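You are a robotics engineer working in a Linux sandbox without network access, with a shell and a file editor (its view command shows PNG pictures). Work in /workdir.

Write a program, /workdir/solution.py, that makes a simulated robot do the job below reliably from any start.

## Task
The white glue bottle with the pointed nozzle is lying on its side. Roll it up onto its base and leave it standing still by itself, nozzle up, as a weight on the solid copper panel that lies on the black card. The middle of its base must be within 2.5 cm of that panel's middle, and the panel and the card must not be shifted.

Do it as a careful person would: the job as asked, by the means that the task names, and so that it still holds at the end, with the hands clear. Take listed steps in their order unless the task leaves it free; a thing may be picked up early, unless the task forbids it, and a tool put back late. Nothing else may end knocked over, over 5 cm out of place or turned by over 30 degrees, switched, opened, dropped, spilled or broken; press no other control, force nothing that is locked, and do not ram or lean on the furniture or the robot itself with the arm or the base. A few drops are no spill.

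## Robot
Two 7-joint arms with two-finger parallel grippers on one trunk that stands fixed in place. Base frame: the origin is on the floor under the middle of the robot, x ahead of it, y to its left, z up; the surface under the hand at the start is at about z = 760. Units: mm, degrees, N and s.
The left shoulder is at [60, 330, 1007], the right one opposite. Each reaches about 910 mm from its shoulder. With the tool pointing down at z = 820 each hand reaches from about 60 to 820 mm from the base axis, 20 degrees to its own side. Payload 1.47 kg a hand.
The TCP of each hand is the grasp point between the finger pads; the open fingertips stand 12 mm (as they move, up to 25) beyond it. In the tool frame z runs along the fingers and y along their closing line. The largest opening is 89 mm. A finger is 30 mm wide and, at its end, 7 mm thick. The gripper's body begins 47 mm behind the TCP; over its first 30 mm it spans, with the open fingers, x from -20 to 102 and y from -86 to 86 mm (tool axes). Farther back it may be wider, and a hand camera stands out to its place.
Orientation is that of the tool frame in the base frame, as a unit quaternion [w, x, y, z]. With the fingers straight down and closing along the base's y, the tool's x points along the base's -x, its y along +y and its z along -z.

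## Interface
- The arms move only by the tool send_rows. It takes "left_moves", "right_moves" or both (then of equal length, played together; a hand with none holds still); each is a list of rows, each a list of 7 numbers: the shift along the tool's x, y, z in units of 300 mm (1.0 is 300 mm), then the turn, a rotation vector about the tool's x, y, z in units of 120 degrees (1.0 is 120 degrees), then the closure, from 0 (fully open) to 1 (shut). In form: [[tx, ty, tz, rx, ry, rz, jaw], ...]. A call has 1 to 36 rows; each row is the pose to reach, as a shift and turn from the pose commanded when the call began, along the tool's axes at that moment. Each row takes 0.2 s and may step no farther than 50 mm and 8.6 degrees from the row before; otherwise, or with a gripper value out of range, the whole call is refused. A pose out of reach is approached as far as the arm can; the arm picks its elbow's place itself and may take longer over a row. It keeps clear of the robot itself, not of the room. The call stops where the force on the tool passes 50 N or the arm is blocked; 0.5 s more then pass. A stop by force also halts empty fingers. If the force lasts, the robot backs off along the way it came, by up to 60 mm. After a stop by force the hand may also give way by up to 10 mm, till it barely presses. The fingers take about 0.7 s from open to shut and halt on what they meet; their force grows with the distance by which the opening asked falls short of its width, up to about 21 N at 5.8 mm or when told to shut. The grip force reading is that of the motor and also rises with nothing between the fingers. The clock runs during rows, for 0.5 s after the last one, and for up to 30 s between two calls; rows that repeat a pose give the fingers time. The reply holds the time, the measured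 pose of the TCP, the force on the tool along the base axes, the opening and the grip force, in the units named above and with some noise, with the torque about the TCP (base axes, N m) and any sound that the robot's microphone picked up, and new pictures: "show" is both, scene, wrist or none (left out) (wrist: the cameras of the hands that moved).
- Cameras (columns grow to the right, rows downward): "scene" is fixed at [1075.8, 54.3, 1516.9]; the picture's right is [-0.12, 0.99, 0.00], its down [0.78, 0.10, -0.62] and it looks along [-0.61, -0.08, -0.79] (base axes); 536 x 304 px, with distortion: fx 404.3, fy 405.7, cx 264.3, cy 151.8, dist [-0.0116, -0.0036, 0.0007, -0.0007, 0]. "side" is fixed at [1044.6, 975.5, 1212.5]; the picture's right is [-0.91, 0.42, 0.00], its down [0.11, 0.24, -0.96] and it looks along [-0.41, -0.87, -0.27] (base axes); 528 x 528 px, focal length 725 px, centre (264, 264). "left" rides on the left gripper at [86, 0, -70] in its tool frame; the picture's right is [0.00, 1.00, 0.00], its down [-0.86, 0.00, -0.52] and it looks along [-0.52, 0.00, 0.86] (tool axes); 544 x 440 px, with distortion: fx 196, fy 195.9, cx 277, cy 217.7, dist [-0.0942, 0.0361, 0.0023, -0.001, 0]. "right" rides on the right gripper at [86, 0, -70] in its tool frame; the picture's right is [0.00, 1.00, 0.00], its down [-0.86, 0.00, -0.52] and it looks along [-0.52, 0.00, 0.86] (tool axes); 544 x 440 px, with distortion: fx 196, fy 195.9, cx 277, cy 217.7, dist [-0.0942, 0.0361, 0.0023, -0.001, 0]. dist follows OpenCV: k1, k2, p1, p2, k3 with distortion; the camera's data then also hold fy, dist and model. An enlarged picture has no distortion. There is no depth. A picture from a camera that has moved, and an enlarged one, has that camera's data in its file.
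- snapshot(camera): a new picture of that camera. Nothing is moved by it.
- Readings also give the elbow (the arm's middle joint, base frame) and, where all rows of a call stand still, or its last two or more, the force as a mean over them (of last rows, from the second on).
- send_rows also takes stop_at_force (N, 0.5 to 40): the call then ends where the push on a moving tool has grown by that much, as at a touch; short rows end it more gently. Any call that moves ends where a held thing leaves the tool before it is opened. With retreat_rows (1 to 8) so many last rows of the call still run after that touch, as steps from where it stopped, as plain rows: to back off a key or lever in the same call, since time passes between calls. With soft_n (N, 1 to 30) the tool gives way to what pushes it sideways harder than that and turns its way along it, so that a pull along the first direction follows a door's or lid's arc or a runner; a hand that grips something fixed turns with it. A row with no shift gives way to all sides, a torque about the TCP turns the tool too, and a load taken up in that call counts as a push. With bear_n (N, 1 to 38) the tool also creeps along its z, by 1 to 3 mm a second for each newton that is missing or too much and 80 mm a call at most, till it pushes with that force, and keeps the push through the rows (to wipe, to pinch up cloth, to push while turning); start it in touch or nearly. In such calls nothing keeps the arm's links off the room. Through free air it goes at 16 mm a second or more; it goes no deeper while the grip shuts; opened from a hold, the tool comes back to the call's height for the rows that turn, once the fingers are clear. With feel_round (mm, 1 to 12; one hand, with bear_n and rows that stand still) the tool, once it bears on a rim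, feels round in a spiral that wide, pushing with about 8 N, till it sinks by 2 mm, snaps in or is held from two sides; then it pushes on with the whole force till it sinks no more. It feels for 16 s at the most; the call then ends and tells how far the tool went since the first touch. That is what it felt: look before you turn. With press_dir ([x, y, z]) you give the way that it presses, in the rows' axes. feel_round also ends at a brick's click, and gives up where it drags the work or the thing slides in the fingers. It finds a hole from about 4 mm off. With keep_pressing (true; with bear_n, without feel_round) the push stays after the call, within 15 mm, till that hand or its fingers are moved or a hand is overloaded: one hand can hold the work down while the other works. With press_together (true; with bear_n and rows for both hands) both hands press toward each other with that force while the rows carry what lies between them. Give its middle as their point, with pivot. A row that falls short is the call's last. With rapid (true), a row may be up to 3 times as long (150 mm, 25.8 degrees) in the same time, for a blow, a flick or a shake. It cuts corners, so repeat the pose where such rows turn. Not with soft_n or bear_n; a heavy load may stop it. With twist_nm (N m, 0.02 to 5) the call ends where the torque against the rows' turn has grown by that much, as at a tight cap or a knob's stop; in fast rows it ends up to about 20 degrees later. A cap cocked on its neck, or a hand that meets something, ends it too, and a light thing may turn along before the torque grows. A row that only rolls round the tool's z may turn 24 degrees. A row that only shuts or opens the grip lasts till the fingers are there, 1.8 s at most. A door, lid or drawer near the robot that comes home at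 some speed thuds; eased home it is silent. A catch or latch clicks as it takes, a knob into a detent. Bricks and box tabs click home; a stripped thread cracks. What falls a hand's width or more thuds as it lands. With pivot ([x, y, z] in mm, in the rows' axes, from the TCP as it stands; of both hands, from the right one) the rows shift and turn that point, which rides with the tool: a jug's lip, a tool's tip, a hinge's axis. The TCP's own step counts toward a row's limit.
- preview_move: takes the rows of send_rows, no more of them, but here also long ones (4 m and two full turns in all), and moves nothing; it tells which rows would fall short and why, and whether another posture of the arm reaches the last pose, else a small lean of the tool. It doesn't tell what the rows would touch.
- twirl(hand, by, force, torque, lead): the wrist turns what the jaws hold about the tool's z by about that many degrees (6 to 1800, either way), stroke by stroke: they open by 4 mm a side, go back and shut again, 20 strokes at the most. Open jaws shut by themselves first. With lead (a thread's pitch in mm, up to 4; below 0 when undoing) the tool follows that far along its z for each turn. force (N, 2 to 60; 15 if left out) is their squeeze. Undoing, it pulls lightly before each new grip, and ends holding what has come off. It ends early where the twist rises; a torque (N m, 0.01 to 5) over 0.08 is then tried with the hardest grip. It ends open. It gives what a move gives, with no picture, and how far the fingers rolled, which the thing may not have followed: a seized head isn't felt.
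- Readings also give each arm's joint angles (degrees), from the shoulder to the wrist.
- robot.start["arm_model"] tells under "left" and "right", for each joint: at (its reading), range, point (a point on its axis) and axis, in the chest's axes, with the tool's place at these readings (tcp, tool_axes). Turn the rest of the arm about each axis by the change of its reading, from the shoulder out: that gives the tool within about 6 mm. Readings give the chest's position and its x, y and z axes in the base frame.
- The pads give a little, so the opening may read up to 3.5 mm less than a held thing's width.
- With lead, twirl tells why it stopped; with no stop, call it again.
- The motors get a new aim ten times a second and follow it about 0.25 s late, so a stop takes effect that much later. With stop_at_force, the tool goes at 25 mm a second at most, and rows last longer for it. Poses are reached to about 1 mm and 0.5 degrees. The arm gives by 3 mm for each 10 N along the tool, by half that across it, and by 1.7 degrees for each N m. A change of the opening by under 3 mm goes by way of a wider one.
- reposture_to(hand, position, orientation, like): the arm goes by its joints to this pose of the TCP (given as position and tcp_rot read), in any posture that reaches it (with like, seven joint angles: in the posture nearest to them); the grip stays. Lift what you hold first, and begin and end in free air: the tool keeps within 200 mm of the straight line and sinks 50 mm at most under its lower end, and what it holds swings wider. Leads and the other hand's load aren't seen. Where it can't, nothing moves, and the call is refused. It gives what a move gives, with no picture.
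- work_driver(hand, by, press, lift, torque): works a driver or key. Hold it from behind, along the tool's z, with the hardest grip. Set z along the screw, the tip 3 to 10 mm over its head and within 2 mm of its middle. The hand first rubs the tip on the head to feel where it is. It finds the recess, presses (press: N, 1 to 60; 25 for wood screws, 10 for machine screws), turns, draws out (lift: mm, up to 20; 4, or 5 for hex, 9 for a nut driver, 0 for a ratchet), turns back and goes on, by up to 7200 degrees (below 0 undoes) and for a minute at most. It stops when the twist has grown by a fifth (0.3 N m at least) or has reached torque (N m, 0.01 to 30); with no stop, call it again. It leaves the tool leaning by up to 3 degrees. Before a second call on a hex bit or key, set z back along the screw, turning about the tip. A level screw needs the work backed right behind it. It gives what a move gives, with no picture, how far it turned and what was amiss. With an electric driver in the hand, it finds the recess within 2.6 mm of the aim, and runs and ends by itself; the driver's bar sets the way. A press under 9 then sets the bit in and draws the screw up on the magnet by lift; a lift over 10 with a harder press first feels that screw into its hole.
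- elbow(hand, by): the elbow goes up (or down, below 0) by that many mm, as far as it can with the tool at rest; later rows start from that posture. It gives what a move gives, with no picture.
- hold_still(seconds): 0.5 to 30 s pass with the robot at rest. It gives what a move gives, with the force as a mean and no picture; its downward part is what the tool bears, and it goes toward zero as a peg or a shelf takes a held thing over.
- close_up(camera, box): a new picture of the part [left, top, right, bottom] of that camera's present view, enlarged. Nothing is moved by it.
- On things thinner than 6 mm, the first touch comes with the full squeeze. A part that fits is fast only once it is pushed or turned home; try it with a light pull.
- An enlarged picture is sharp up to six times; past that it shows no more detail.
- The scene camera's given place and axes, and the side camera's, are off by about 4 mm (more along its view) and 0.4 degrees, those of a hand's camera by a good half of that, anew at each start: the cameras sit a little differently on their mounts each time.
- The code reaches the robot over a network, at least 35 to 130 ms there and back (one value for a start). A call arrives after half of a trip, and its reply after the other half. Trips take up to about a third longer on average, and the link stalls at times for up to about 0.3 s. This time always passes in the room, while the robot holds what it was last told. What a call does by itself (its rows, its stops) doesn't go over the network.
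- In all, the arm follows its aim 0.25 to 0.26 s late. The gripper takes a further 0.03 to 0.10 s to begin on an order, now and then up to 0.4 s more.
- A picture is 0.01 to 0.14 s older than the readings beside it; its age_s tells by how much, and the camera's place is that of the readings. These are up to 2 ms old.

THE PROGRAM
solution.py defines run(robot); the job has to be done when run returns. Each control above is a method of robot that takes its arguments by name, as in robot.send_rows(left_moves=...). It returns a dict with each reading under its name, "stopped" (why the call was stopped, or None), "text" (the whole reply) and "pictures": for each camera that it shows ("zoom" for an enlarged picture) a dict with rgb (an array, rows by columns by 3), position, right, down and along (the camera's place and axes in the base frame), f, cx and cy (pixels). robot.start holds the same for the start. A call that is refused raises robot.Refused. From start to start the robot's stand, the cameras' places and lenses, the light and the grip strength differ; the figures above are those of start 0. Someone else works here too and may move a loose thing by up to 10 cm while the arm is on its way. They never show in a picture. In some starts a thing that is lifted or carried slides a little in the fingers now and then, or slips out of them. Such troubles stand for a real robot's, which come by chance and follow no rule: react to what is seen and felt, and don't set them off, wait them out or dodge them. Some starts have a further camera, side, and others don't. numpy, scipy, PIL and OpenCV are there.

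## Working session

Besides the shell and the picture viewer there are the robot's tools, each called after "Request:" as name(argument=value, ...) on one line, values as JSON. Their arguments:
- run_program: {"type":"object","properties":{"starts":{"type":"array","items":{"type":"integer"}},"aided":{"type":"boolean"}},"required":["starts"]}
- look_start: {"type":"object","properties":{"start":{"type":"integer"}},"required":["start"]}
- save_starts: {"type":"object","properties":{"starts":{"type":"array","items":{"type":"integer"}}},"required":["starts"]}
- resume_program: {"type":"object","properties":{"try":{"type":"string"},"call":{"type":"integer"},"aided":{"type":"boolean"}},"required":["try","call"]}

Start 0 reads:
time_s: 0.0
left_position: [425.3, 182.0, 1067.3]
left_tcp_rot: [0.0, 0.0, 1.0, 0.0]
left_wrist_force: [0.3, 0.6, 1.0]
left_wrist_torque: [-0.01, -0.02, -0.01]
left_width: 88.9
left_finger_force: 0.1
left_joint angles: [38.9, -17.1, -14.4, 117.4, -4.3, 79.2, -154.1]
left_elbow: [39.1, 364.8, 1298.6]
right_position: [468.5, -179.6, 973.7]
right_tcp_rot: [0.0, 0.0, 1.0, 0.0]
right_wrist_force: [0.1, 0.1, 0.6]
right_wrist_torque: [-0.02, -0.01, -0.02]
right_width: 88.6
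right_finger_force: 0.0
right_joint angles: [76.5, -11.4, -53.2, 123.0, -10.1, 64.3, -151.6]
right_elbow: [91.2, -366.1, 1297.5]
chest position: [0.0, -0.1, 1006.9]
chest axes: [[1.0, -0.0002, 0.0], [0.0002, 1.0, 0.0], [0.0, 0.0, 1.0]]
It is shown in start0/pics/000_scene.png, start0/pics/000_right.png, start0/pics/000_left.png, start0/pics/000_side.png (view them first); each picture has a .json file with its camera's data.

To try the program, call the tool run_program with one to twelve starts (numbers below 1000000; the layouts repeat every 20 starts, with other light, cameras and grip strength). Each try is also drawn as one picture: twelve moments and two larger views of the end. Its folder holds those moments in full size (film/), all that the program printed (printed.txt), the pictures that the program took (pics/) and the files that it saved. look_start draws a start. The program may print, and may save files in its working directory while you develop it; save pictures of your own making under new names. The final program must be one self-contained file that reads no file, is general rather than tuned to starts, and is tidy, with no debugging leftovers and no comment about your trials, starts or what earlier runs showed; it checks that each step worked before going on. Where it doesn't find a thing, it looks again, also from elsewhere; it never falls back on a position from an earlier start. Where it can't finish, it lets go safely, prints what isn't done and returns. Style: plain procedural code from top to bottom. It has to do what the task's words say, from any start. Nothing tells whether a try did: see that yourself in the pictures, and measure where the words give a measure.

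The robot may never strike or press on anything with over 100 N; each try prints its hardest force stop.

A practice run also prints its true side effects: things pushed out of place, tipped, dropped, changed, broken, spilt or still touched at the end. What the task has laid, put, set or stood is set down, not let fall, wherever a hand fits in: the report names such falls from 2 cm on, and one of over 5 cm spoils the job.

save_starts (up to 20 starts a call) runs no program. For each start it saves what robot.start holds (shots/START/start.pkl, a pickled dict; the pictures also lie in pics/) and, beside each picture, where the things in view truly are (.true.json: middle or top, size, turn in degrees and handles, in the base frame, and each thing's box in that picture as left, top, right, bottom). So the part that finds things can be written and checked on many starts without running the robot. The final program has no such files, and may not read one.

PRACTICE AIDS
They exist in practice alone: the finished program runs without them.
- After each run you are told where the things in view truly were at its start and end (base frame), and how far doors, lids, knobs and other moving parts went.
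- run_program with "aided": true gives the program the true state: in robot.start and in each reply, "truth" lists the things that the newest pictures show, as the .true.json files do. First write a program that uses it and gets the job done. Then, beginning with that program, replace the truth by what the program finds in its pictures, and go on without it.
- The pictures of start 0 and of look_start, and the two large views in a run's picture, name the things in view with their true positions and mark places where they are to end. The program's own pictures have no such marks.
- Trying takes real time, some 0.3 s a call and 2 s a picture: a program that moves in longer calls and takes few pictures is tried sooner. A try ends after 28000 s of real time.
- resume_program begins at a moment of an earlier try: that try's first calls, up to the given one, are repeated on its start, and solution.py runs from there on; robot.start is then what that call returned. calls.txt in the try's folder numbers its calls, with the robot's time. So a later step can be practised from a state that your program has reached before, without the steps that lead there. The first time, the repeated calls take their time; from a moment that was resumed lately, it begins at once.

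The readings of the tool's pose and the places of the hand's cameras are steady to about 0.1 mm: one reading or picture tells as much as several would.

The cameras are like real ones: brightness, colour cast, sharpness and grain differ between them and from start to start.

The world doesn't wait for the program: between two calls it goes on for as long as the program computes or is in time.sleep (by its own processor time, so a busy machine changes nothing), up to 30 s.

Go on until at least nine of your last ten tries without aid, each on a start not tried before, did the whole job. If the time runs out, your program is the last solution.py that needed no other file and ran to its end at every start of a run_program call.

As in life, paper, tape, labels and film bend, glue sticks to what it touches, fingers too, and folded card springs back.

```bash
cd /workdir; ls -laR . | head -50; for f in start0/pics/*.json; do echo $f; cat $f; echo; done; nproc; free -g; python3 -c "import cv2,scipy,numpy;print(cv2.__version__,scipy.__version__,numpy.__version__)"
```

```text
.:
total 16
drwxr-xr-x  4 agent agent 4096 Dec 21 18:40 .
drwxr-xr-x 22 root  root  4096 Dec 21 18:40 ..
drwxr-xr-x  2 agent agent 4096 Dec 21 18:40 pics
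drwxr-xr-x  3 agent agent 4096 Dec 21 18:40 start0

./pics:
total 8
drwxr-xr-x 2 agent agent 4096 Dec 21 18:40 .
drwxr-xr-x 4 agent agent 4096 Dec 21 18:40 ..

./start0:
total 12
drwxr-xr-x 3 agent agent 4096 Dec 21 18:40 .
drwxr-xr-x 4 agent agent 4096 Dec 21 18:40 ..
drwxr-xr-x 2 agent agent 4096 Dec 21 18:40 pics

./start0/pics:
total 1304
drwxr-xr-x 2 agent agent   4096 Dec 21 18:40 .
drwxr-xr-x 3 agent agent   4096 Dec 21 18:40 ..
-rw-r--r-- 1 agent agent    272 Jan  1  1970 000_left.json
-rw-r--r-- 1 agent agent 312143 Jan  1  1970 000_left.png
-rw-r--r-- 1 agent agent    273 Jan  1  1970 000_right.json
-rw-r--r-- 1 agent agent 301520 Jan  1  1970 000_right.png
-rw-r--r-- 1 agent agent    276 Jan  1  1970 000_scene.json
-rw-r--r-- 1 agent agent 243437 Jan  1  1970 000_scene.png
-rw-r--r-- 1 agent agent    197 Jan  1  1970 000_side.json
-rw-r--r-- 1 agent agent 442622 Jan  1  1970 000_side.png
start0/pics/000_left.json
{"position": [340.4, 182.4, 1137.7], "right": [0.0001, 1.0, -0.0011], "down": [0.8558, 0.0005, 0.5173], "along": [0.5173, -0.0009, -0.8558], "f": 196.0, "cx": 277.0, "cy": 217.7, "fy": 195.9, "dist": [-0.0942, 0.0361, 0.0023, -0.001, 0], "model": "radial", "age_s": 0.053}
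start0/pics/000_right.json
{"position": [383.2, -179.1, 1044.4], "right": [0.0001, 1.0, -0.0007], "down": [0.8559, 0.0003, 0.5172], "along": [0.5172, -0.0006, -0.8559], "f": 196.0, "cx": 277.0, "cy": 217.7, "fy": 195.9, "dist": [-0.0942, 0.0361, 0.0023, -0.001, 0], "model": "radial", "age_s": 0.047}
start0/pics/000_scene.json
{"position": [1075.8, 54.3, 1516.9], "right": [-0.1245, 0.9922, 0.0], "down": [0.7819, 0.0981, -0.6156], "along": [-0.6108, -0.0766, -0.7881], "f": 404.3, "cx": 264.3, "cy": 151.8, "fy": 405.7, "dist": [-0.0116, -0.0036, 0.0007, -0.0007, 0], "model": "radial", "age_s": 0.029}
start0/pics/000_side.json
{"position": [1044.6, 975.5, 1212.5], "right": [-0.9069, 0.4213, 0.0], "down": [0.1128, 0.2428, -0.9635], "along": [-0.4059, -0.8738, -0.2677], "f": 725.3, "cx": 264.0, "cy": 264.0, "age_s": 0.034}
2
               total        used        free      shared  buff/cache   available
Mem:               3           0           3           0           0           3
Swap:              0           0           0
4.12.0 1.16.1 2.3.5
```

View /workdir/start0/pics/000_scene.png

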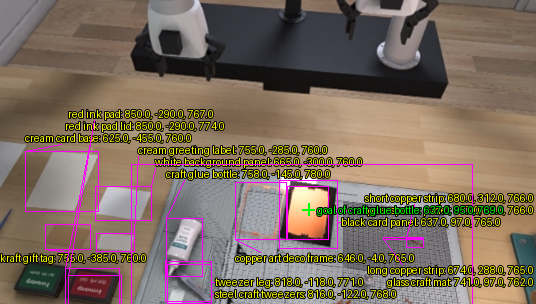

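View /workdir/start0/pics/000_right.png

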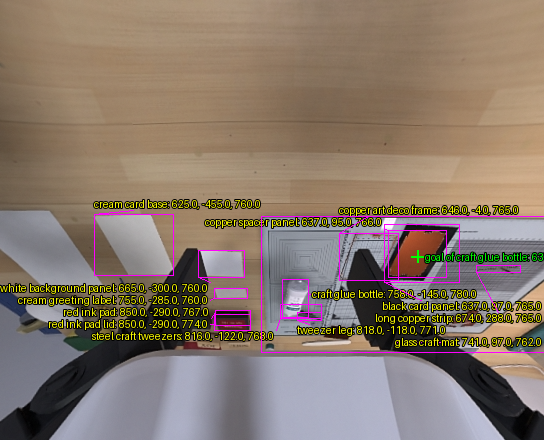

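View /workdir/start0/pics/000_left.png

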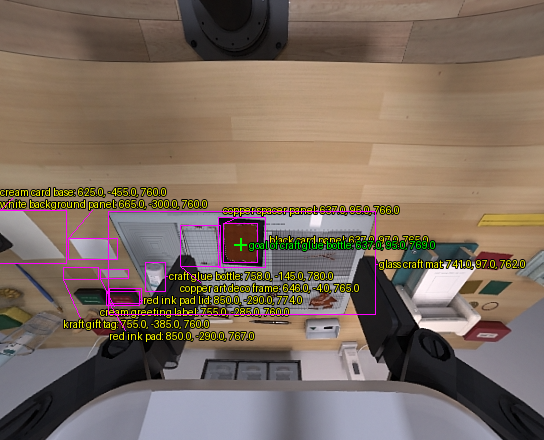

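View /workdir/start0/pics/000_side.png

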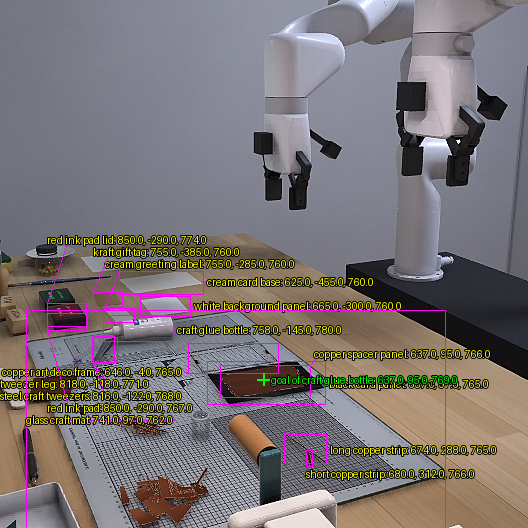

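Request:
save_starts(starts=[0,1,2,3,4,5,6,7,8,9,10,11,12,13,14,15,16,17,18,19])

```text
shots/0: start.pkl, pics/000_scene.true.json, pics/000_right.true.json, pics/000_left.true.json, pics/000_side.true.json
shots/1: start.pkl, pics/000_scene.true.json, pics/000_right.true.json, pics/000_left.true.json, pics/000_side.true.json
shots/2: start.pkl, pics/000_scene.true.json, pics/000_right.true.json, pics/000_left.true.json, pics/000_side.true.json
shots/3: start.pkl, pics/000_scene.true.json, pics/000_right.true.json, pics/000_left.true.json, pics/000_side.true.json
shots/4: start.pkl, pics/000_scene.true.json, pics/000_right.true.json, pics/000_left.true.json, pics/000_side.true.json
shots/5: start.pkl, pics/000_scene.true.json, pics/000_right.true.json, pics/000_left.true.json, pics/000_side.true.json
shots/6: start.pkl, pics/000_scene.true.json, pics/000_right.true.json, pics/000_left.true.json, pics/000_side.true.json
shots/7: start.pkl, pics/000_scene.true.json, pics/000_right.true.json, pics/000_left.true.json, pics/000_side.true.json
shots/8: start.pkl, pics/000_scene.true.json, pics/000_right.true.json, pics/000_left.true.json, pics/000_side.true.json
shots/9: start.pkl, pics/000_scene.true.json, pics/000_right.true.json, pics/000_left.true.json, pics/000_side.true.json
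shots/10: start.pkl, pics/000_scene.true.json, pics/000_right.true.json, pics/000_left.true.json, pics/000_side.true.json
shots/11: start.pkl, pics/000_scene.true.json, pics/000_right.true.json, pics/000_left.true.json, pics/000_side.true.json
shots/12: start.pkl, pics/000_scene.true.json, pics/000_right.true.json, pics/000_left.true.json, pics/000_side.true.json
shots/13: start.pkl, pics/000_scene.true.json, pics/000_right.true.json, pics/000_left.true.json, pics/000_side.true.json
shots/14: start.pkl, pics/000_scene.true.json, pics/000_right.true.json, pics/000_left.true.json, pics/000_side.true.json
shots/15: start.pkl, pics/000_scene.true.json, pics/000_right.true.json, pics/000_left.true.json, pics/000_side.true.json
shots/16: start.pkl, pics/000_scene.true.json, pics/000_right.true.json, pics/000_left.true.json, pics/000_side.true.json
shots/17: start.pkl, pics/000_scene.true.json, pics/000_right.true.json, pics/000_left.true.json, pics/000_side.true.json
shots/18: start.pkl, pics/000_scene.true.json, pics/000_right.true.json, pics/000_left.true.json, pics/000_side.true.json
shots/19: start.pkl, pics/000_scene.true.json, pics/000_right.true.json, pics/000_left.true.json, pics/000_side.true.json
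```

```bash
cd /workdir; ls shots/0 shots/0/pics; cat shots/0/pics/000_scene.true.json; echo; python3 -c "
import pickle
d=pickle.load(open('shots/0/start.pkl','rb'))
for k,v in d.items():
    if k=='pictures':
        for c,p in v.items(): print(c,{a:(b.shape if a=='rgb' else b) for a,b in p.items()})
    else: print(k,repr(v))
"
```

```text
shots/0:
pics
start.pkl

shots/0/pics:
000_left.json
000_left.png
000_left.true.json
000_right.json
000_right.png
000_right.true.json
000_scene.json
000_scene.png
000_scene.true.json
000_side.json
000_side.png
000_side.true.json
{"time_s": 0.0, "things": [{"name": "craft glue bottle", "centre": [758.0, -145.0, 780.0], "size": [44.0, 32.0, 114.0], "yaw": -99.0, "tilt": 90, "foot_top_z": [764.0, 797.0], "box": [166, 218, 202, 276]}, {"name": "copper spacer panel", "centre": [637.0, 95.0, 766.0], "size": [78.0, 117.0, 0.0], "yaw": -93.0, "tilt": 0, "foot_top_z": [765.0, 766.0], "box": [287, 186, 328, 239]}, {"name": "white background panel", "centre": [665.0, -300.0, 760.0], "size": [100.0, 70.0, 0.0], "yaw": -92.0, "tilt": 0, "foot_top_z": [760.0, 760.0], "box": [95, 186, 151, 220]}, {"name": "copper art deco frame", "centre": [646.0, -4.0, 765.0], "size": [83.0, 121.0, 0.0], "yaw": -95.0, "tilt": 0, "foot_top_z": [765.0, 765.0], "box": [235, 182, 286, 239]}, {"name": "cream greeting label", "centre": [755.0, -285.0, 760.0], "size": [70.0, 34.0, 0.0], "yaw": -87.0, "tilt": 0, "foot_top_z": [760.0, 760.0], "box": [96, 233, 134, 251]}, {"name": "black card panel", "centre": [637.0, 97.0, 765.0], "size": [104.0, 143.0, 0.0], "yaw": -94.0, "tilt": 0, "foot_top_z": [765.0, 765.0], "box": [279, 180, 337, 248]}, {"name": "cream card base", "centre": [625.0, -455.0, 760.0], "size": [110.0, 150.0, 0.0], "yaw": -88.0, "tilt": 0, "foot_top_z":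 [760.0, 760.0], "box": [25, 151, 98, 211]}, {"name": "long copper strip", "centre": [674.0, 288.0, 765.0], "size": [80.0, 3.0, 1.0], "yaw": 100.0, "tilt": 0, "foot_top_z": [765.0, 766.0], "box": [383, 237, 422, 239]}, {"name": "tweezer leg", "centre": [818.0, -118.0, 771.0], "moves": "turns", "axis": [0.85, -0.53, 0.0], "pivot": [841.0, -81.0, 767.0], "now": -0.0, "shut_open": [0.0, 4.0], "box": [167, 264, 211, 303]}, {"name": "steel craft tweezers", "centre": [816.0, -122.0, 768.0], "size": [120.0, 13.0, 5.0], "yaw": -122.0, "tilt": 0, "foot_top_z": [765.0, 771.0], "box": [165, 261, 211, 301]}, {"name": "kraft gift tag", "centre": [755.0, -385.0, 760.0], "size": [80.0, 44.0, 0.0], "yaw": -94.0, "tilt": 0, "foot_top_z": [760.0, 760.0], "box": [45, 224, 90, 249]}, {"name": "short copper strip", "centre": [680.0, 312.0, 766.0], "size": [35.0, 4.0, 2.0], "yaw": 68.0, "tilt": 1, "foot_top_z": [765.0, 767.0], "box": [406, 238, 423, 247]}, {"name": "glass craft mat", "centre": [741.0, 97.0, 762.0], "size": [610.0, 380.0, 5.0], "yaw": -90.0, "tilt": 0, "foot_top_z": [760.0, 765.0], "box": [131, 164, 472, 310]}, {"name": "red ink pad lid", "centre": [850.0, -290.0, 774.0], "size": [80.0, 56.0, 11.0], "yaw": -90.0, "tilt": 0, "foot_top_z": [769.0, 780.0], "box": [65, 268, 119, 304]}, {"name": "red ink pad", "centre": [850.0, -290.0, 767.0], "size": [80.0, 56.0, 15.0], "yaw": -90.0, "tilt": 0, "foot_top_z": [760.0, 775.0], "box": [68, 275, 121, 306]}]}
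stopped None
text 'time_s: 0.0\nleft_position: [425.3, 182.0, 1067.3]\nleft_tcp_rot: [0.0, 0.0, 1.0, 0.0]\nleft_wrist_force: [0.3, 0.6, 1.0]\nleft_wrist_torque: [-0.01, -0.02, -0.01]\nleft_width: 88.9\nleft_finger_force: 0.1\nleft_joint angles: [38.9, -17.1, -14.4, 117.4, -4.3, 79.2, -154.1]\nleft_elbow: [39.1, 364.8, 1298.6]\nright_position: [468.5, -179.6, 973.7]\nright_tcp_rot: [0.0, 0.0, 1.0, 0.0]\nright_wrist_force: [0.1, 0.1, 0.6]\nright_wrist_torque: [-0.02, -0.01, -0.02]\nright_width: 88.6\nright_finger_force: 0.0\nright_joint angles: [76.5, -11.4, -53.2, 123.0, -10.1, 64.3, -151.6]\nright_elbow: [91.2, -366.1, 1297.5]\nchest position: [0.0, -0.1, 1006.9]\nchest axes: [[1.0, -0.0002, 0.0], [0.0002, 1.0, 0.0], [0.0, 0.0, 1.0]]'
time_s 0.0
left_position [425.3, 182.0, 1067.3]
left_tcp_rot [0.0, 0.0, 1.0, 0.0]
left_wrist_force [0.3, 0.6, 1.0]
left_wrist_torque [-0.01, -0.02, -0.01]
left_width 88.9
left_finger_force 0.1
left_joint angles [38.9, -17.1, -14.4, 117.4, -4.3, 79.2, -154.1]
left_elbow [39.1, 364.8, 1298.6]
right_position [468.5, -179.6, 973.7]
right_tcp_rot [0.0, 0.0, 1.0, 0.0]
right_wrist_force [0.1, 0.1, 0.6]
right_wrist_torque [-0.02, -0.01, -0.02]
right_width 88.6
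right_finger_force 0.0
right_joint angles [76.5, -11.4, -53.2, 123.0, -10.1, 64.3, -151.6]
right_elbow [91.2, -366.1, 1297.5]
chest position [0.0, -0.1, 1006.9]
chest axes [[1.0, -0.0002, 0.0], [0.0002, 1.0, 0.0], [0.0, 0.0, 1.0]]
scene {'position': array([1075.8,   54.3, 1516.9]), 'right': array([-0.1245,  0.9922,  0.    ]), 'down': array([ 0.7819,  0.0981, -0.6156]), 'along': array([-0.6108, -0.0766, -0.7881]), 'f': 404.3, 'cx': 264.3, 'cy': 151.8, 'fy': 405.7, 'dist': array([-0.0116, -0.0036,  0.0007, -0.0007,  0.    ]), 'model': 'radial', 'age_s': 0.029, 'rgb': (304, 536, 3)}
right {'position': array([ 383.2, -179.1, 1044.4]), 'right': array([ 1.e-04,  1.e+00, -7.e-04]), 'down': array([8.559e-01, 3.000e-04, 5.172e-01]), 'along': array([ 5.172e-01, -6.000e-04, -8.559e-01]), 'f': 196.0, 'cx': 277.0, 'cy': 217.7, 'fy': 195.9, 'dist': array([-0.0942,  0.0361,  0.0023, -0.001 ,  0.    ]), 'model': 'radial', 'age_s': 0.047, 'rgb': (440, 544, 3)}
left {'position': array([ 340.4,  182.4, 1137.7]), 'right': array([ 1.0e-04,  1.0e+00, -1.1e-03]), 'down': array([8.558e-01, 5.000e-04, 5.173e-01]), 'along': array([ 0.5173, -0.0009, -0.8558]), 'f': 196.0, 'cx': 277.0, 'cy': 217.7, 'fy': 195.9, 'dist': array([-0.0942,  0.0361,  0.0023, -0.001 ,  0.    ]), 'model': 'radial', 'age_s': 0.053, 'rgb': (440, 544, 3)}
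side {'position': array([1044.6,  975.5, 1212.5]), 'right': array([-0.9069,  0.4213,  0.    ]), 'down': array([ 0.1128,  0.2428, -0.9635]), 'along': array([-0.4059, -0.8738, -0.2677]), 'f': 725.3, 'cx': 264.0, 'cy': 264.0, 'age_s': 0.034, 'rgb': (528, 528, 3)}
arm_model {'left': {'at': [38.9, -17.09, -14.37, 117.36, -4.25, 79.24, -154.07], 'range': [[-175.0, 175.0], [-116.0, 118.0], [-175.0, 175.0], [-3.0, 181.0], [-175.0, 175.0], [-95.0, 178.0], [-175.0, 175.0]], 'point': [[60.0, 330.0, 0.0], [60.0, 330.0, 0.0], [-7.0, 384.1, 280.1], [39.0, 363.7, 295.0], [357.1, 215.4, 307.0], [357.1, 215.4, 307.0], [425.5, 182.1, 210.1]], 'axis': [[0.0, 0.0, -1.0], [0.6279, 0.7783, 0.0], [0.2287, -0.1845, -0.9559], [0.4237, 0.9029, -0.0729], [-0.8835, 0.4297, 0.1865], [0.4373, 0.8993, 0.0], [-0.0001, 0.0001, 1.0]], 'slides': [False, False, False, False, False, False, False], 'tcp': [425.5, 182.1, 60.3], 'tool_axes': [[-1.0, 0.0001, -0.0001], [0.0001, 1.0, -0.0001], [0.0001, -0.0001, -1.0]]}, 'right': {'at': [76.55, -11.42, -53.17, 122.98, -10.13, 64.29, -151.62], 'range': [[-175.0, 175.0], [-116.0, 118.0], [-175.0, 175.0], [-3.0, 181.0], [-175.0, 175.0], [-95.0, 178.0], [-175.0, 175.0]], 'point': [[60.0, -330.0, 0.0], [60.0, -330.0, 0.0], [46.5, -386.4, 287.2], [94.5, -366.2, 293.4], [401.7, -215.9, 213.5], [401.7, -215.9, 213.5], [468.5, -179.8, 116.5]], 'axis': [[0.0, 0.0, 1.0], [-0.9726, 0.2326, 0.0], [-0.0461, -0.1926, 0.9802], [-0.4005, 0.9025, 0.1585], [0.7928, 0.4281, -0.4339], [-0.4751, 0.8799, 0.0001], [-0.0001, 0.0001, -1.0]], 'slides': [False, False, False, False, False, False, False], 'tcp': [468.5, -179.7, -33.3], 'tool_axes': [[-1.0, 0.0002, 0.0001], [0.0002, 1.0, 0.0001], [-0.0001, 0.0001, -1.0]]}}
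```

```bash
cd /workdir; cat > summ.py <<'E'
import json,pickle,glob,numpy as np
for s in range(20):
    d=pickle.load(open(f'shots/{s}/start.pkl','rb'))
    th={}
    for f in glob.glob(f'shots/{s}/pics/*.true.json'):
        for t in json.load(open(f))['things']: th[t['name']]=t
    print('==',s,list(d['pictures']),d['left_position'],d['right_position'],d['chest position'],np.round(d['pictures']['scene']['position']),d['pictures']['scene']['rgb'].shape, d['pictures']['scene']['f'])
    for n in ['craft glue bottle','copper spacer panel','black card panel','copper art deco frame','steel craft tweezers','glass craft mat']:
        t=th.get(n)
        if t: print('   ',n,t['centre'],t['size'],t['yaw'],t['tilt'],t['foot_top_z'])
    print('    others',[n for n in th if n not in ['craft glue bottle','copper spacer panel','black card panel','copper art deco frame','steel craft tweezers','glass craft mat']])
E
python3 summ.py
python3 -c "
from PIL import Image
import pickle
for cam in ['scene']:
  for part in range(2):
    ims=[Image.fromarray(pickle.load(open(f'shots/{s}/start.pkl','rb'))['pictures'][cam]['rgb']) for s in range(part*10,part*10+10)]
    W=max(i.width for i in ims);H=max(i.height for i in ims)
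    M=Image.new('RGB',(W*3,H*4))
    for k,i in enumerate(ims): M.paste(i,((k%3)*W,(k//3)*H))
    M.save(f'/tmp/m_{cam}{part}.png')
"
```

```text
== 0 ['scene', 'right', 'left', 'side'] [425.3, 182.0, 1067.3] [468.5, -179.6, 973.7] [0.0, -0.1, 1006.9] [1076.   54. 1517.] (304, 536, 3) 404.3
    craft glue bottle [758.0, -145.0, 780.0] [44.0, 32.0, 114.0] -99.0 90 [764.0, 797.0]
    copper spacer panel [637.0, 95.0, 766.0] [78.0, 117.0, 0.0] -93.0 0 [765.0, 766.0]
    black card panel [637.0, 97.0, 765.0] [104.0, 143.0, 0.0] -94.0 0 [765.0, 765.0]
    copper art deco frame [646.0, -4.0, 765.0] [83.0, 121.0, 0.0] -95.0 0 [765.0, 765.0]
    steel craft tweezers [816.0, -122.0, 768.0] [120.0, 13.0, 5.0] -122.0 0 [765.0, 771.0]
    glass craft mat [741.0, 97.0, 762.0] [610.0, 380.0, 5.0] -90.0 0 [760.0, 765.0]
    others ['white background panel', 'cream greeting label', 'cream card base', 'long copper strip', 'tweezer leg', 'kraft gift tag', 'short copper strip', 'red ink pad lid', 'red ink pad']
== 1 ['scene', 'right', 'left', 'side'] [382.3, 85.6, 1071.8] [410.9, -212.9, 1079.3] [0.0, -0.0, 1007.0] [ 908.  320. 1531.] (304, 536, 3) 393.2
    craft glue bottle [808.0, -195.0, 780.0] [44.0, 32.0, 114.0] -99.0 90 [764.0, 797.0]
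    copper spacer panel [687.0, 45.0, 766.0] [78.0, 117.0, 0.0] -93.0 0 [765.0, 766.0]
    black card panel [687.0, 47.0, 765.0] [104.0, 143.0, 0.0] -94.0 0 [765.0, 765.0]
    others []
== 2 ['scene', 'right', 'left', 'side'] [431.0, 169.4, 1057.3] [477.4, -260.3, 974.5] [0.0, 0.1, 1007.0] [ 806. -566. 1489.] (304, 536, 3) 363.3
    craft glue bottle [808.0, -145.0, 780.0] [44.0, 32.0, 114.0] -99.0 90 [764.0, 797.0]
    copper spacer panel [687.0, 95.0, 766.0] [78.0, 117.0, 0.0] -93.0 0 [765.0, 766.0]
    black card panel [687.0, 97.0, 765.0] [104.0, 143.0, 0.0] -94.0 0 [765.0, 765.0]
    copper art deco frame [696.0, -4.0, 765.0] [83.0, 121.0, 0.0] -95.0 0 [765.0, 765.0]
    others ['white background panel', 'cream card base', 'cream greeting label', 'kraft gift tag', 'long copper strip']
== 3 ['scene', 'right', 'left', 'side'] [493.5, 204.1, 996.0] [524.2, -209.3, 979.1] [0.0, -0.0, 1006.9] [1096.  249. 1442.] (304, 536, 3) 409.6
    craft glue bottle [758.0, -145.0, 780.0] [44.0, 32.0, 114.0] -99.0 90 [764.0, 797.0]
    copper spacer panel [637.0, 95.0, 766.0] [78.0, 117.0, 0.0] -93.0 0 [765.0, 766.0]
    black card panel [637.0, 97.0, 765.0] [104.0, 143.0, 0.0] -94.0 0 [765.0, 765.0]
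    copper art deco frame [646.0, -4.0, 765.0] [83.0, 121.0, 0.0] -95.0 0 [765.0, 765.0]
    steel craft tweezers [816.0, -122.0, 768.0] [120.0, 13.0, 5.0] -122.0 0 [765.0, 771.0]
    glass craft mat [741.0, 97.0, 762.0] [610.0, 380.0, 5.0] -90.0 0 [760.0, 765.0]
    others ['white background panel', 'long copper strip', 'short copper strip', 'cream greeting label', 'cream card base', 'clear glue cap', 'kraft gift tag', 'tweezer leg', 'red ink pad lid', 'red ink pad']
== 4 ['scene', 'right', 'left', 'side'] [451.1, 104.6, 984.1] [452.1, -239.0, 1006.2] [0.1, -0.1, 1006.8] [1154.  282. 1358.] (304, 536, 3) 409.6
    craft glue bottle [808.0, -195.0, 780.0] [44.0, 32.0, 114.0] -99.0 90 [764.0, 797.0]
    copper spacer panel [687.0, 45.0, 766.0] [78.0, 117.0, 0.0] -93.0 0 [765.0, 766.0]
    black card panel [687.0, 47.0, 765.0] [104.0, 143.0, 0.0] -94.0 0 [765.0, 765.0]
    copper art deco frame [696.0, -54.0, 765.0] [83.0, 121.0, 0.0] -95.0 0 [765.0, 765.0]
    glass craft mat [791.0, 47.0, 762.0] [610.0, 380.0, 5.0] -90.0 0 [760.0, 765.0]
    others ['long copper strip', 'white background panel', 'short copper strip', 'cream card base', 'clear glue cap', 'cream greeting label']
== 5 ['scene', 'right', 'left', 'side'] [431.0, 169.0, 1030.7] [430.8, -168.9, 1073.0] [0.1, -0.0, 1006.9] [1143.  356. 1380.] (304, 536, 3) 409.6
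    craft glue bottle [808.0, -145.0, 780.0] [44.0, 32.0, 114.0] -99.0 90 [764.0, 797.0]
    copper spacer panel [687.0, 95.0, 766.0] [78.0, 117.0, 0.0] -93.0 0 [765.0, 766.0]
    black card panel [687.0, 97.0, 765.0] [104.0, 143.0, 0.0] -94.0 0 [765.0, 765.0]
    copper art deco frame [696.0, -4.0, 765.0] [83.0, 121.0, 0.0] -95.0 0 [765.0, 765.0]
    others ['long copper strip', 'short copper strip', 'white background panel']
== 6 ['scene', 'right', 'left', 'side'] [437.0, 152.6, 1009.8] [424.7, -246.9, 1081.7] [-0.0, -0.0, 1006.9] [1027. -294. 1504.] (304, 536, 3) 346.4
    craft glue bottle [758.0, -145.0, 780.0] [44.0, 32.0, 114.0] -99.0 90 [764.0, 797.0]
    copper spacer panel [637.0, 95.0, 766.0] [78.0, 117.0, 0.0] -93.0 0 [765.0, 766.0]
    black card panel [637.0, 97.0, 765.0] [104.0, 143.0, 0.0] -94.0 0 [765.0, 765.0]
    copper art deco frame [646.0, -4.0, 765.0] [83.0, 121.0, 0.0] -95.0 0 [765.0, 765.0]
    glass craft mat [741.0, 97.0, 762.0] [610.0, 380.0, 5.0] -90.0 0 [760.0, 765.0]
    others ['white background panel', 'clear glue cap', 'short lamp head', 'cream card base']
== 7 ['scene', 'right', 'left', 'side'] [380.7, 91.5, 1073.3] [400.9, -231.5, 1081.9] [-0.0, -0.0, 1007.1] [1092. -519. 1353.] (304, 536, 3) 324.9
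    craft glue bottle [808.0, -195.0, 780.0] [44.0, 32.0, 114.0] -99.0 90 [764.0, 797.0]
    copper spacer panel [687.0, 45.0, 766.0] [78.0, 117.0, 0.0] -93.0 0 [765.0, 766.0]
    black card panel [687.0, 47.0, 765.0] [104.0, 143.0, 0.0] -94.0 0 [765.0, 765.0]
    others []
== 8 ['scene', 'right', 'left', 'side'] [435.6, 156.7, 1016.5] [472.4, -276.7, 1005.3] [-0.1, -0.0, 1007.1] [1153. -135. 1504.] (304, 536, 3) 375.5
    craft glue bottle [808.0, -145.0, 780.0] [44.0, 32.0, 114.0] -99.0 90 [764.0, 797.0]
    copper spacer panel [687.0, 95.0, 766.0] [78.0, 117.0, 0.0] -93.0 0 [765.0, 766.0]
    black card panel [687.0, 97.0, 765.0] [104.0, 143.0, 0.0] -94.0 0 [765.0, 765.0]
    copper art deco frame [696.0, -4.0, 765.0] [83.0, 121.0, 0.0] -95.0 0 [765.0, 765.0]
    glass craft mat [791.0, 97.0, 762.0] [610.0, 380.0, 5.0] -90.0 0 [760.0, 765.0]
    others ['white background panel', 'cream card base', 'long copper strip', 'cream greeting label', 'short copper strip', 'kraft gift tag']
== 9 ['scene', 'right', 'left', 'side'] [430.1, 170.9, 1028.9] [518.4, -205.4, 981.8] [0.1, 0.0, 1007.1] [1112.  246. 1408.] (304, 536, 3) 409.6
    craft glue bottle [758.0, -145.0, 780.0] [44.0, 32.0, 114.0] -99.0 90 [764.0, 797.0]
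    copper spacer panel [637.0, 95.0, 766.0] [78.0, 117.0, 0.0] -93.0 0 [765.0, 766.0]
    black card panel [637.0, 97.0, 765.0] [104.0, 143.0, 0.0] -94.0 0 [765.0, 765.0]
    copper art deco frame [646.0, -4.0, 765.0] [83.0, 121.0, 0.0] -95.0 0 [765.0, 765.0]
    steel craft tweezers [816.0, -122.0, 768.0] [120.0, 13.0, 5.0] -122.0 0 [765.0, 771.0]
    glass craft mat [741.0, 97.0, 762.0] [610.0, 380.0, 5.0] -90.0 0 [760.0, 765.0]
    others ['white background panel', 'cream greeting label', 'cream card base', 'kraft gift tag', 'tweezer leg', 'long copper strip', 'short copper strip', 'red ink pad lid', 'red ink pad', 'clear glue cap']
== 10 ['scene', 'right', 'left', 'side'] [447.8, 116.9, 1007.5] [405.3, -223.5, 1036.0] [0.2, 0.0, 1007.0] [ 863. -656. 1337.] (304, 536, 3) 389.3
    craft glue bottle [808.0, -195.0, 780.0] [44.0, 32.0, 114.0] -99.0 90 [764.0, 797.0]
    copper spacer panel [687.0, 45.0, 766.0] [78.0, 117.0, 0.0] -93.0 0 [765.0, 766.0]
    black card panel [687.0, 47.0, 765.0] [104.0, 143.0, 0.0] -94.0 0 [765.0, 765.0]
    copper art deco frame [696.0, -54.0, 765.0] [83.0, 121.0, 0.0] -95.0 0 [765.0, 765.0]
    glass craft mat [791.0, 47.0, 762.0] [610.0, 380.0, 5.0] -90.0 0 [760.0, 765.0]
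    others ['long copper strip', 'short copper strip', 'white background panel', 'clear glue cap']
== 11 ['scene', 'right', 'left', 'side'] [455.7, 229.2, 1001.2] [402.1, -229.2, 1077.5] [0.0, -0.0, 1007.0] [ 916.  619. 1366.] (304, 536, 3) 409.6
    craft glue bottle [808.0, -145.0, 780.0] [44.0, 32.0, 114.0] -99.0 90 [764.0, 797.0]
    copper spacer panel [687.0, 95.0, 766.0] [78.0, 117.0, 0.0] -93.0 0 [765.0, 766.0]
    black card panel [687.0, 97.0, 765.0] [104.0, 143.0, 0.0] -94.0 0 [765.0, 765.0]
    copper art deco frame [696.0, -4.0, 765.0] [83.0, 121.0, 0.0] -95.0 0 [765.0, 765.0]
    glass craft mat [791.0, 97.0, 762.0] [610.0, 380.0, 5.0] -90.0 0 [760.0, 765.0]
    others ['clear glue cap']
== 12 ['scene', 'right', 'left', 'side'] [430.6, 169.5, 1034.1] [462.5, -256.7, 1006.5] [-0.1, -0.1, 1006.9] [ 808. -548. 1432.] (304, 536, 3) 357.9
    craft glue bottle [758.0, -145.0, 780.0] [44.0, 32.0, 114.0] -99.0 90 [764.0, 797.0]
    copper spacer panel [637.0, 95.0, 766.0] [78.0, 117.0, 0.0] -93.0 0 [765.0, 766.0]
    black card panel [637.0, 97.0, 765.0] [104.0, 143.0, 0.0] -94.0 0 [765.0, 765.0]
    copper art deco frame [646.0, -4.0, 765.0] [83.0, 121.0, 0.0] -95.0 0 [765.0, 765.0]
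    glass craft mat [741.0, 97.0, 762.0] [610.0, 380.0, 5.0] -90.0 0 [760.0, 765.0]
    others ['white background panel', 'cream card base', 'long copper strip', 'cream greeting label', 'kraft gift tag', 'clear glue cap', 'short lamp head', 'tweezer leg']
== 13 ['scene', 'right', 'left', 'side'] [431.9, 166.2, 1070.9] [568.1, -350.6, 997.9] [-0.1, -0.0, 1007.0] [ 905. -687. 1425.] (304, 536, 3) 370.6
    craft glue bottle [808.0, -195.0, 780.0] [44.0, 32.0, 114.0] -99.0 90 [764.0, 797.0]
    copper spacer panel [687.0, 45.0, 766.0] [78.0, 117.0, 0.0] -93.0 0 [765.0, 766.0]
    black card panel [687.0, 47.0, 765.0] [104.0, 143.0, 0.0] -94.0 0 [765.0, 765.0]
    copper art deco frame [696.0, -54.0, 765.0] [83.0, 121.0, 0.0] -95.0 0 [765.0, 765.0]
    steel craft tweezers [866.0, -171.0, 768.0] [120.0, 13.0, 5.0] -122.0 0 [765.0, 771.0]
    others ['white background panel', 'cream card base', 'cream greeting label', 'kraft gift tag', 'red ink pad lid', 'red ink pad', 'green ink pad lid', 'green ink pad', 'short lamp head', 'tweezer leg', 'long copper strip']
== 14 ['scene', 'right', 'left', 'side'] [419.8, 195.0, 1015.1] [423.5, -186.5, 1072.5] [-0.1, -0.0, 1007.1] [1162.  255. 1446.] (304, 536, 3) 409.6
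    craft glue bottle [808.0, -145.0, 780.0] [44.0, 32.0, 114.0] -99.0 90 [764.0, 797.0]
    copper spacer panel [687.0, 95.0, 766.0] [78.0, 117.0, 0.0] -93.0 0 [765.0, 766.0]
    black card panel [687.0, 97.0, 765.0] [104.0, 143.0, 0.0] -94.0 0 [765.0, 765.0]
    copper art deco frame [696.0, -4.0, 765.0] [83.0, 121.0, 0.0] -95.0 0 [765.0, 765.0]
    others ['long copper strip', 'short copper strip', 'white background panel']
== 15 ['scene', 'right', 'left', 'side'] [436.4, 154.2, 1013.8] [366.2, -138.6, 1076.0] [0.1, -0.1, 1007.2] [1067. -466. 1369.] (304, 536, 3) 347.1
    craft glue bottle [808.0, -145.0, 780.0] [44.0, 32.0, 114.0] -99.0 90 [764.0, 797.0]
    copper spacer panel [687.0, 95.0, 766.0] [78.0, 117.0, 0.0] -93.0 0 [765.0, 766.0]
    black card panel [687.0, 97.0, 765.0] [104.0, 143.0, 0.0] -94.0 0 [765.0, 765.0]
    copper art deco frame [696.0, -4.0, 765.0] [83.0, 121.0, 0.0] -95.0 0 [765.0, 765.0]
    glass craft mat [791.0, 97.0, 762.0] [610.0, 380.0, 5.0] -90.0 0 [760.0, 765.0]
    others ['long copper strip', 'short copper strip']
== 16 ['scene', 'right', 'left', 'side'] [433.9, 161.0, 1046.5] [598.8, -288.2, 998.7] [0.0, 0.0, 1007.0] [1159. -288. 1480.] (304, 536, 3) 346.2
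    craft glue bottle [808.0, -145.0, 780.0] [44.0, 32.0, 114.0] -99.0 90 [764.0, 797.0]
    copper spacer panel [687.0, 95.0, 766.0] [78.0, 117.0, 0.0] -93.0 0 [765.0, 766.0]
    black card panel [687.0, 97.0, 765.0] [104.0, 143.0, 0.0] -94.0 0 [765.0, 765.0]
    copper art deco frame [696.0, -4.0, 765.0] [83.0, 121.0, 0.0] -95.0 0 [765.0, 765.0]
    steel craft tweezers [866.0, -122.0, 768.0] [120.0, 13.0, 5.0] -122.0 0 [765.0, 771.0]
    others ['white background panel', 'cream card base', 'cream greeting label', 'kraft gift tag', 'red ink pad lid', 'red ink pad', 'green ink pad lid', 'tweezer leg', 'green ink pad', 'short lamp head', 'long copper strip']
== 17 ['scene', 'right', 'left', 'side'] [423.7, 186.2, 1044.3] [402.9, -227.6, 1039.4] [-0.1, -0.0, 1007.0] [1139.  392. 1357.] (304, 536, 3) 409.6
    craft glue bottle [808.0, -145.0, 780.0] [44.0, 32.0, 114.0] -99.0 90 [764.0, 797.0]
    copper spacer panel [687.0, 95.0, 766.0] [78.0, 117.0, 0.0] -93.0 0 [765.0, 766.0]
    black card panel [687.0, 97.0, 765.0] [104.0, 143.0, 0.0] -94.0 0 [765.0, 765.0]
    copper art deco frame [696.0, -4.0, 765.0] [83.0, 121.0, 0.0] -95.0 0 [765.0, 765.0]
    others ['white background panel']
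== 18 ['scene', 'right', 'left', 'side'] [436.6, 153.4, 1034.4] [416.9, -201.0, 1057.5] [0.1, -0.0, 1006.8] [1176.   77. 1465.] (304, 536, 3) 375.4
    craft glue bottle [808.0, -145.0, 780.0] [44.0, 32.0, 114.0] -99.0 90 [764.0, 797.0]
    copper spacer panel [687.0, 95.0, 766.0] [78.0, 117.0, 0.0] -93.0 0 [765.0, 766.0]
    black card panel [687.0, 97.0, 765.0] [104.0, 143.0, 0.0] -94.0 0 [765.0, 765.0]
    copper art deco frame [696.0, -4.0, 765.0] [83.0, 121.0, 0.0] -95.0 0 [765.0, 765.0]
    others ['long copper strip', 'short copper strip', 'white background panel']
== 19 ['scene', 'right', 'left', 'side'] [434.9, 158.2, 1008.7] [344.0, -612.3, 1056.3] [-0.0, 0.1, 1006.9] [ 909.  246. 1672.] (304, 536, 3) 307.2
    craft glue bottle [808.0, -145.0, 780.0] [44.0, 32.0, 114.0] -99.0 90 [764.0, 797.0]
    copper spacer panel [687.0, 95.0, 766.0] [78.0, 117.0, 0.0] -93.0 0 [765.0, 766.0]
    black card panel [687.0, 97.0, 765.0] [104.0, 143.0, 0.0] -94.0 0 [765.0, 765.0]
    copper art deco frame [696.0, -4.0, 765.0] [83.0, 121.0, 0.0] -95.0 0 [765.0, 765.0]
    glass craft mat [791.0, 97.0, 762.0] [610.0, 380.0, 5.0] -90.0 0 [760.0, 765.0]
    others []
```

View /tmp/m_scene0.png

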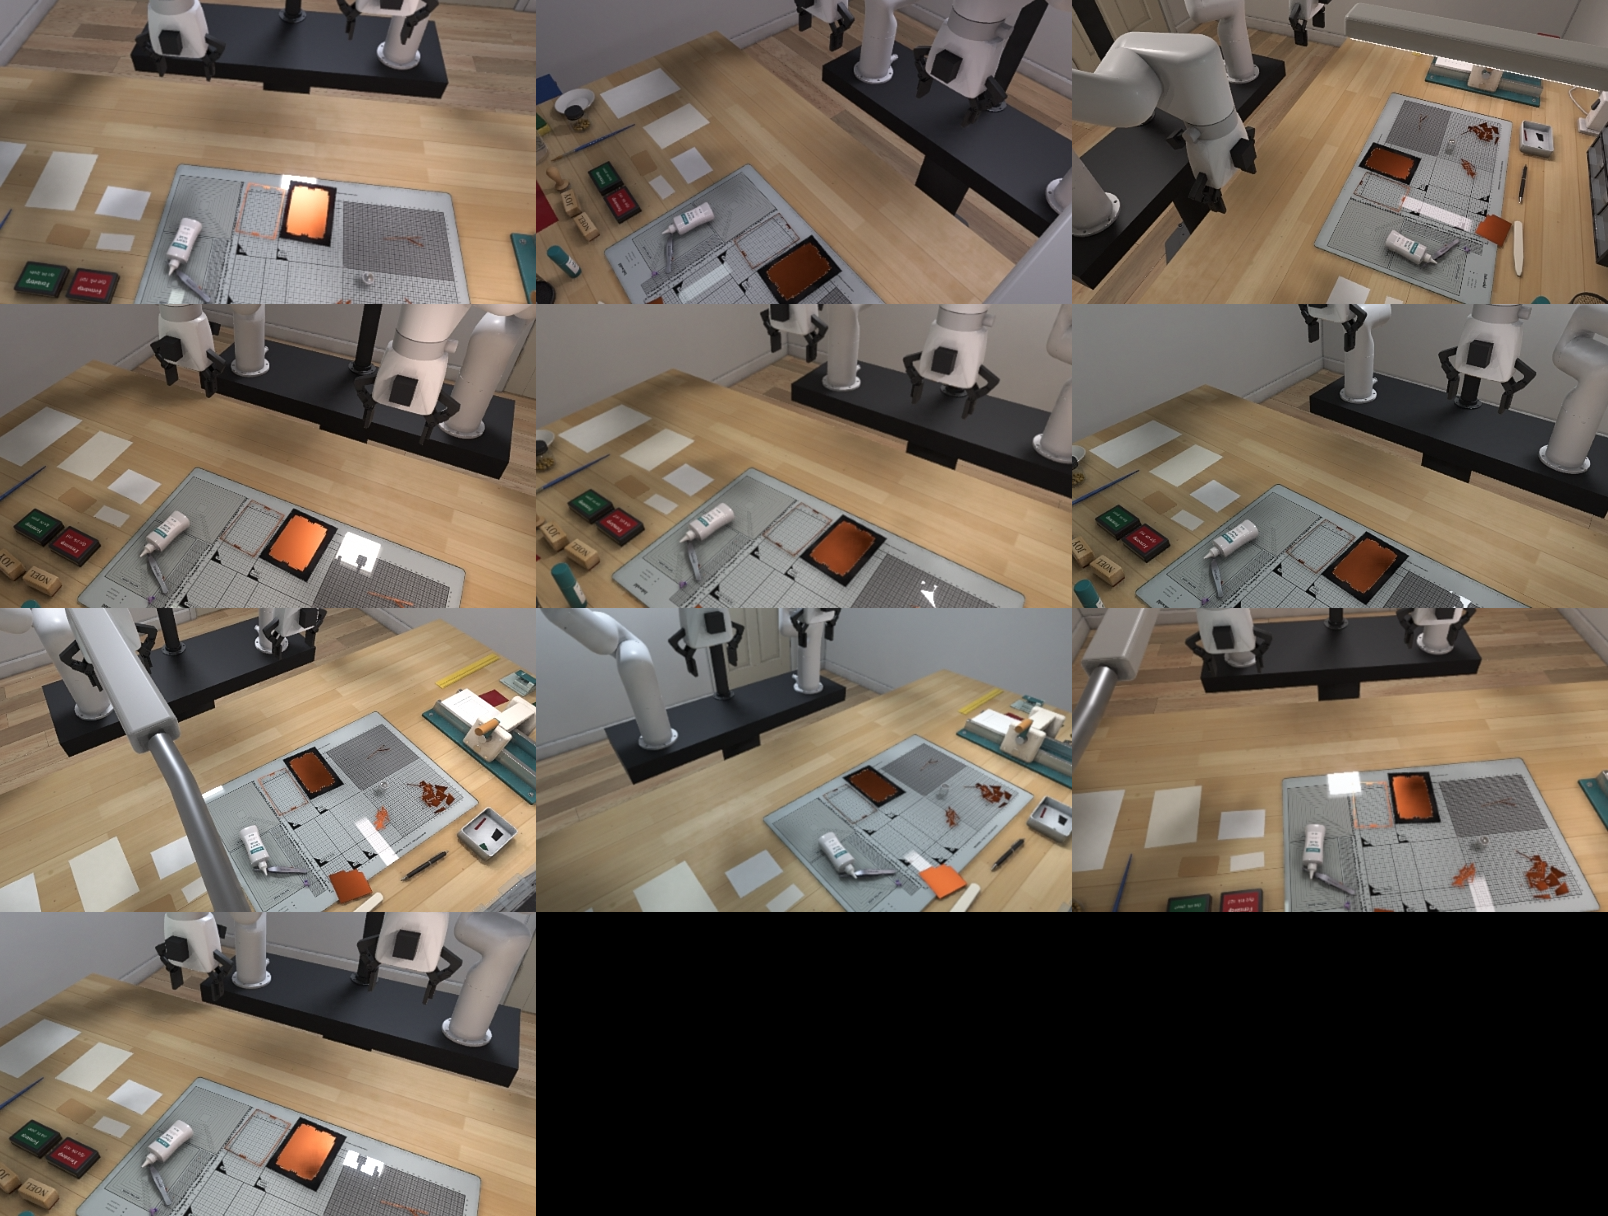

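View /tmp/m_scene1.png

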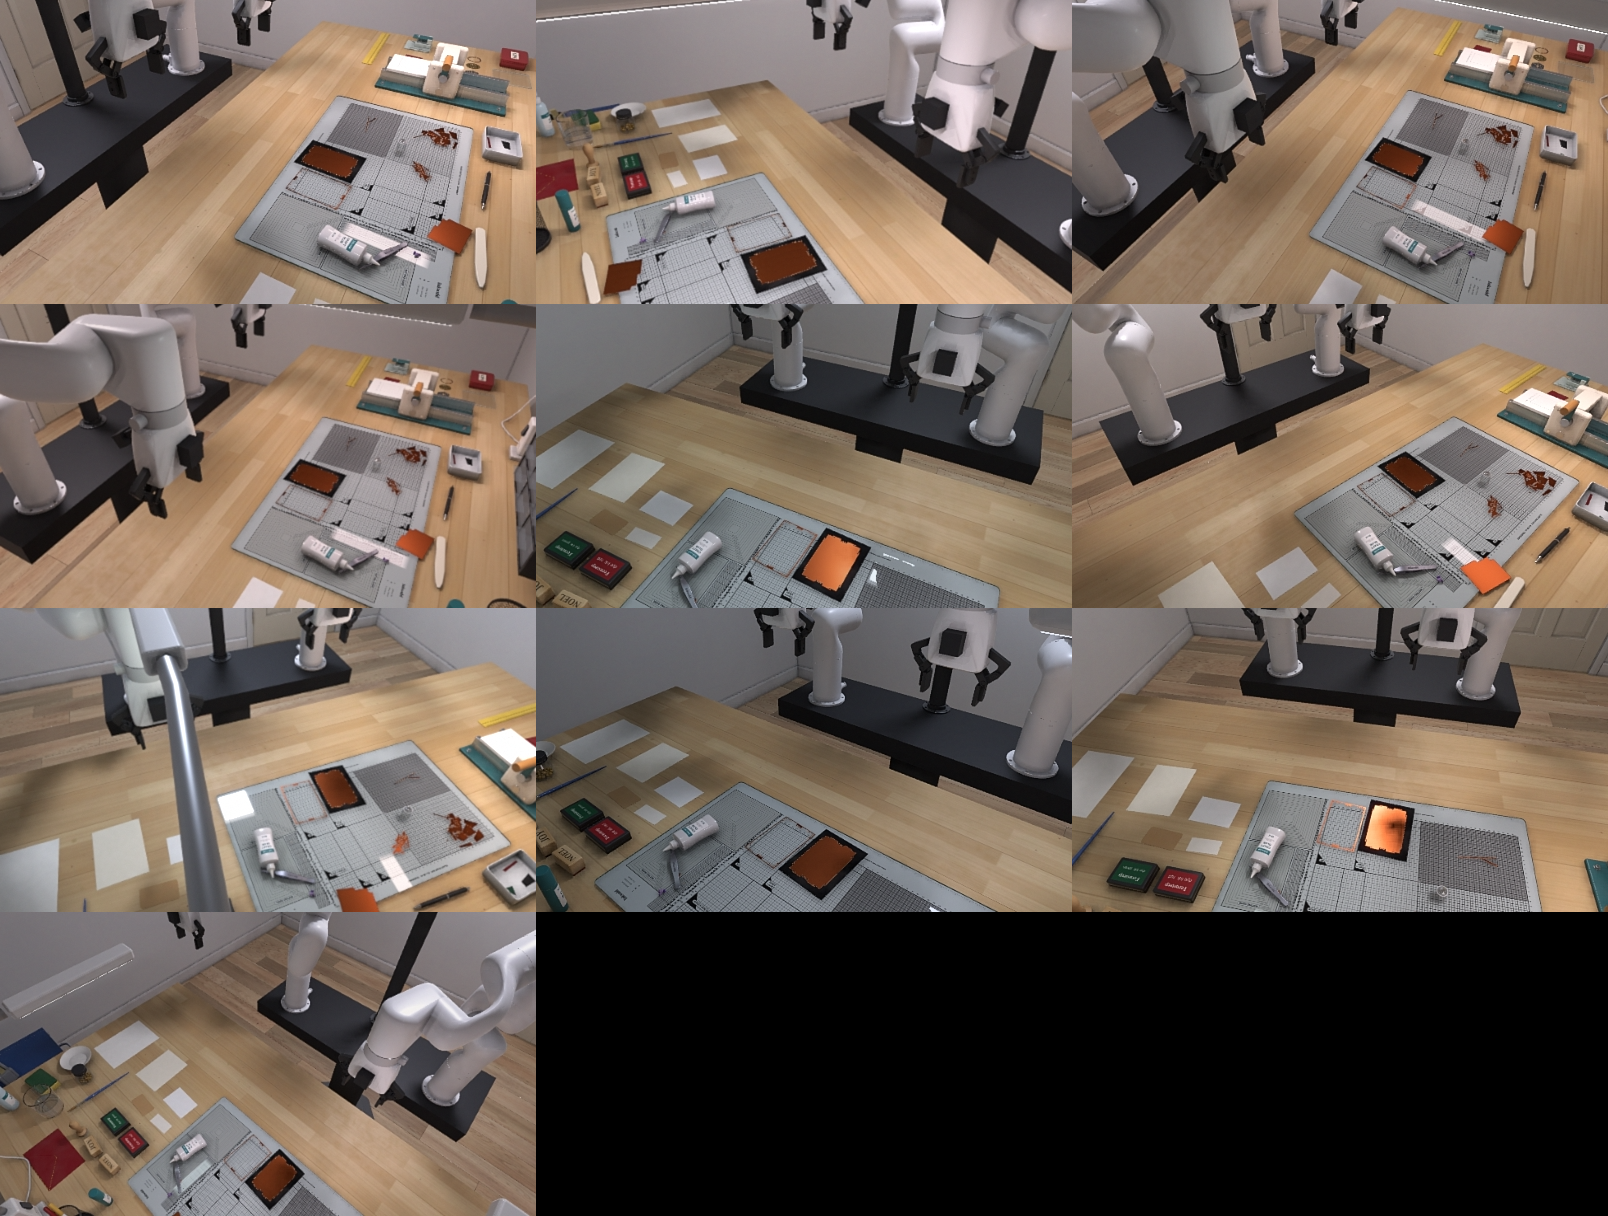

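```bash
cd /workdir; cat > summ2.py <<'E'
import json,pickle,glob,numpy as np
al={}
for s in range(20):
    th={}
    for f in glob.glob(f'shots/{s}/pics/*.true.json'):
        for t in json.load(open(f))['things']: th[t['name']]=t
    b=np.array(th['craft glue bottle']['centre'])-[758,-145,780]
    for n,t in th.items():
        t=dict(t);t.pop('box');t['centre']=list(np.array(t['centre'])-b); al[n]=t
for n,t in al.items(): print(t)
for s in range(20):
    d=pickle.load(open(f'shots/{s}/start.pkl','rb'))
    print(s,d['left_tcp_rot'],d['right_tcp_rot'],d['left_joint angles'],d['right_joint angles'],np.round(d['pictures']['side']['position']),d['pictures']['right']['f'],d['pictures']['right']['rgb'].shape)
E
python3 summ2.py
python3 -c "
from PIL import Image
import pickle
for cam in ['side','right']:
    ims=[Image.fromarray(pickle.load(open(f'shots/{s}/start.pkl','rb'))['pictures'][cam]['rgb']) for s in [1,2,6,7,13,16,19,11,12]]
    W=max(i.width for i in ims);H=max(i.height for i in ims)
    M=Image.new('RGB',(W*3,H*3))
    for k,i in enumerate(ims): M.paste(i,((k%3)*W,(k//3)*H))
    M.save(f'/tmp/m_{cam}.png')
"
```

```text
Traceback (most recent call last):
  File "/workdir/summ2.py", line 9, in <module>
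    t=dict(t);t.pop('box');t['centre']=list(np.array(t['centre'])-b); al[n]=t
              ~~~~~^^^^^^^
KeyError: 'box'
```

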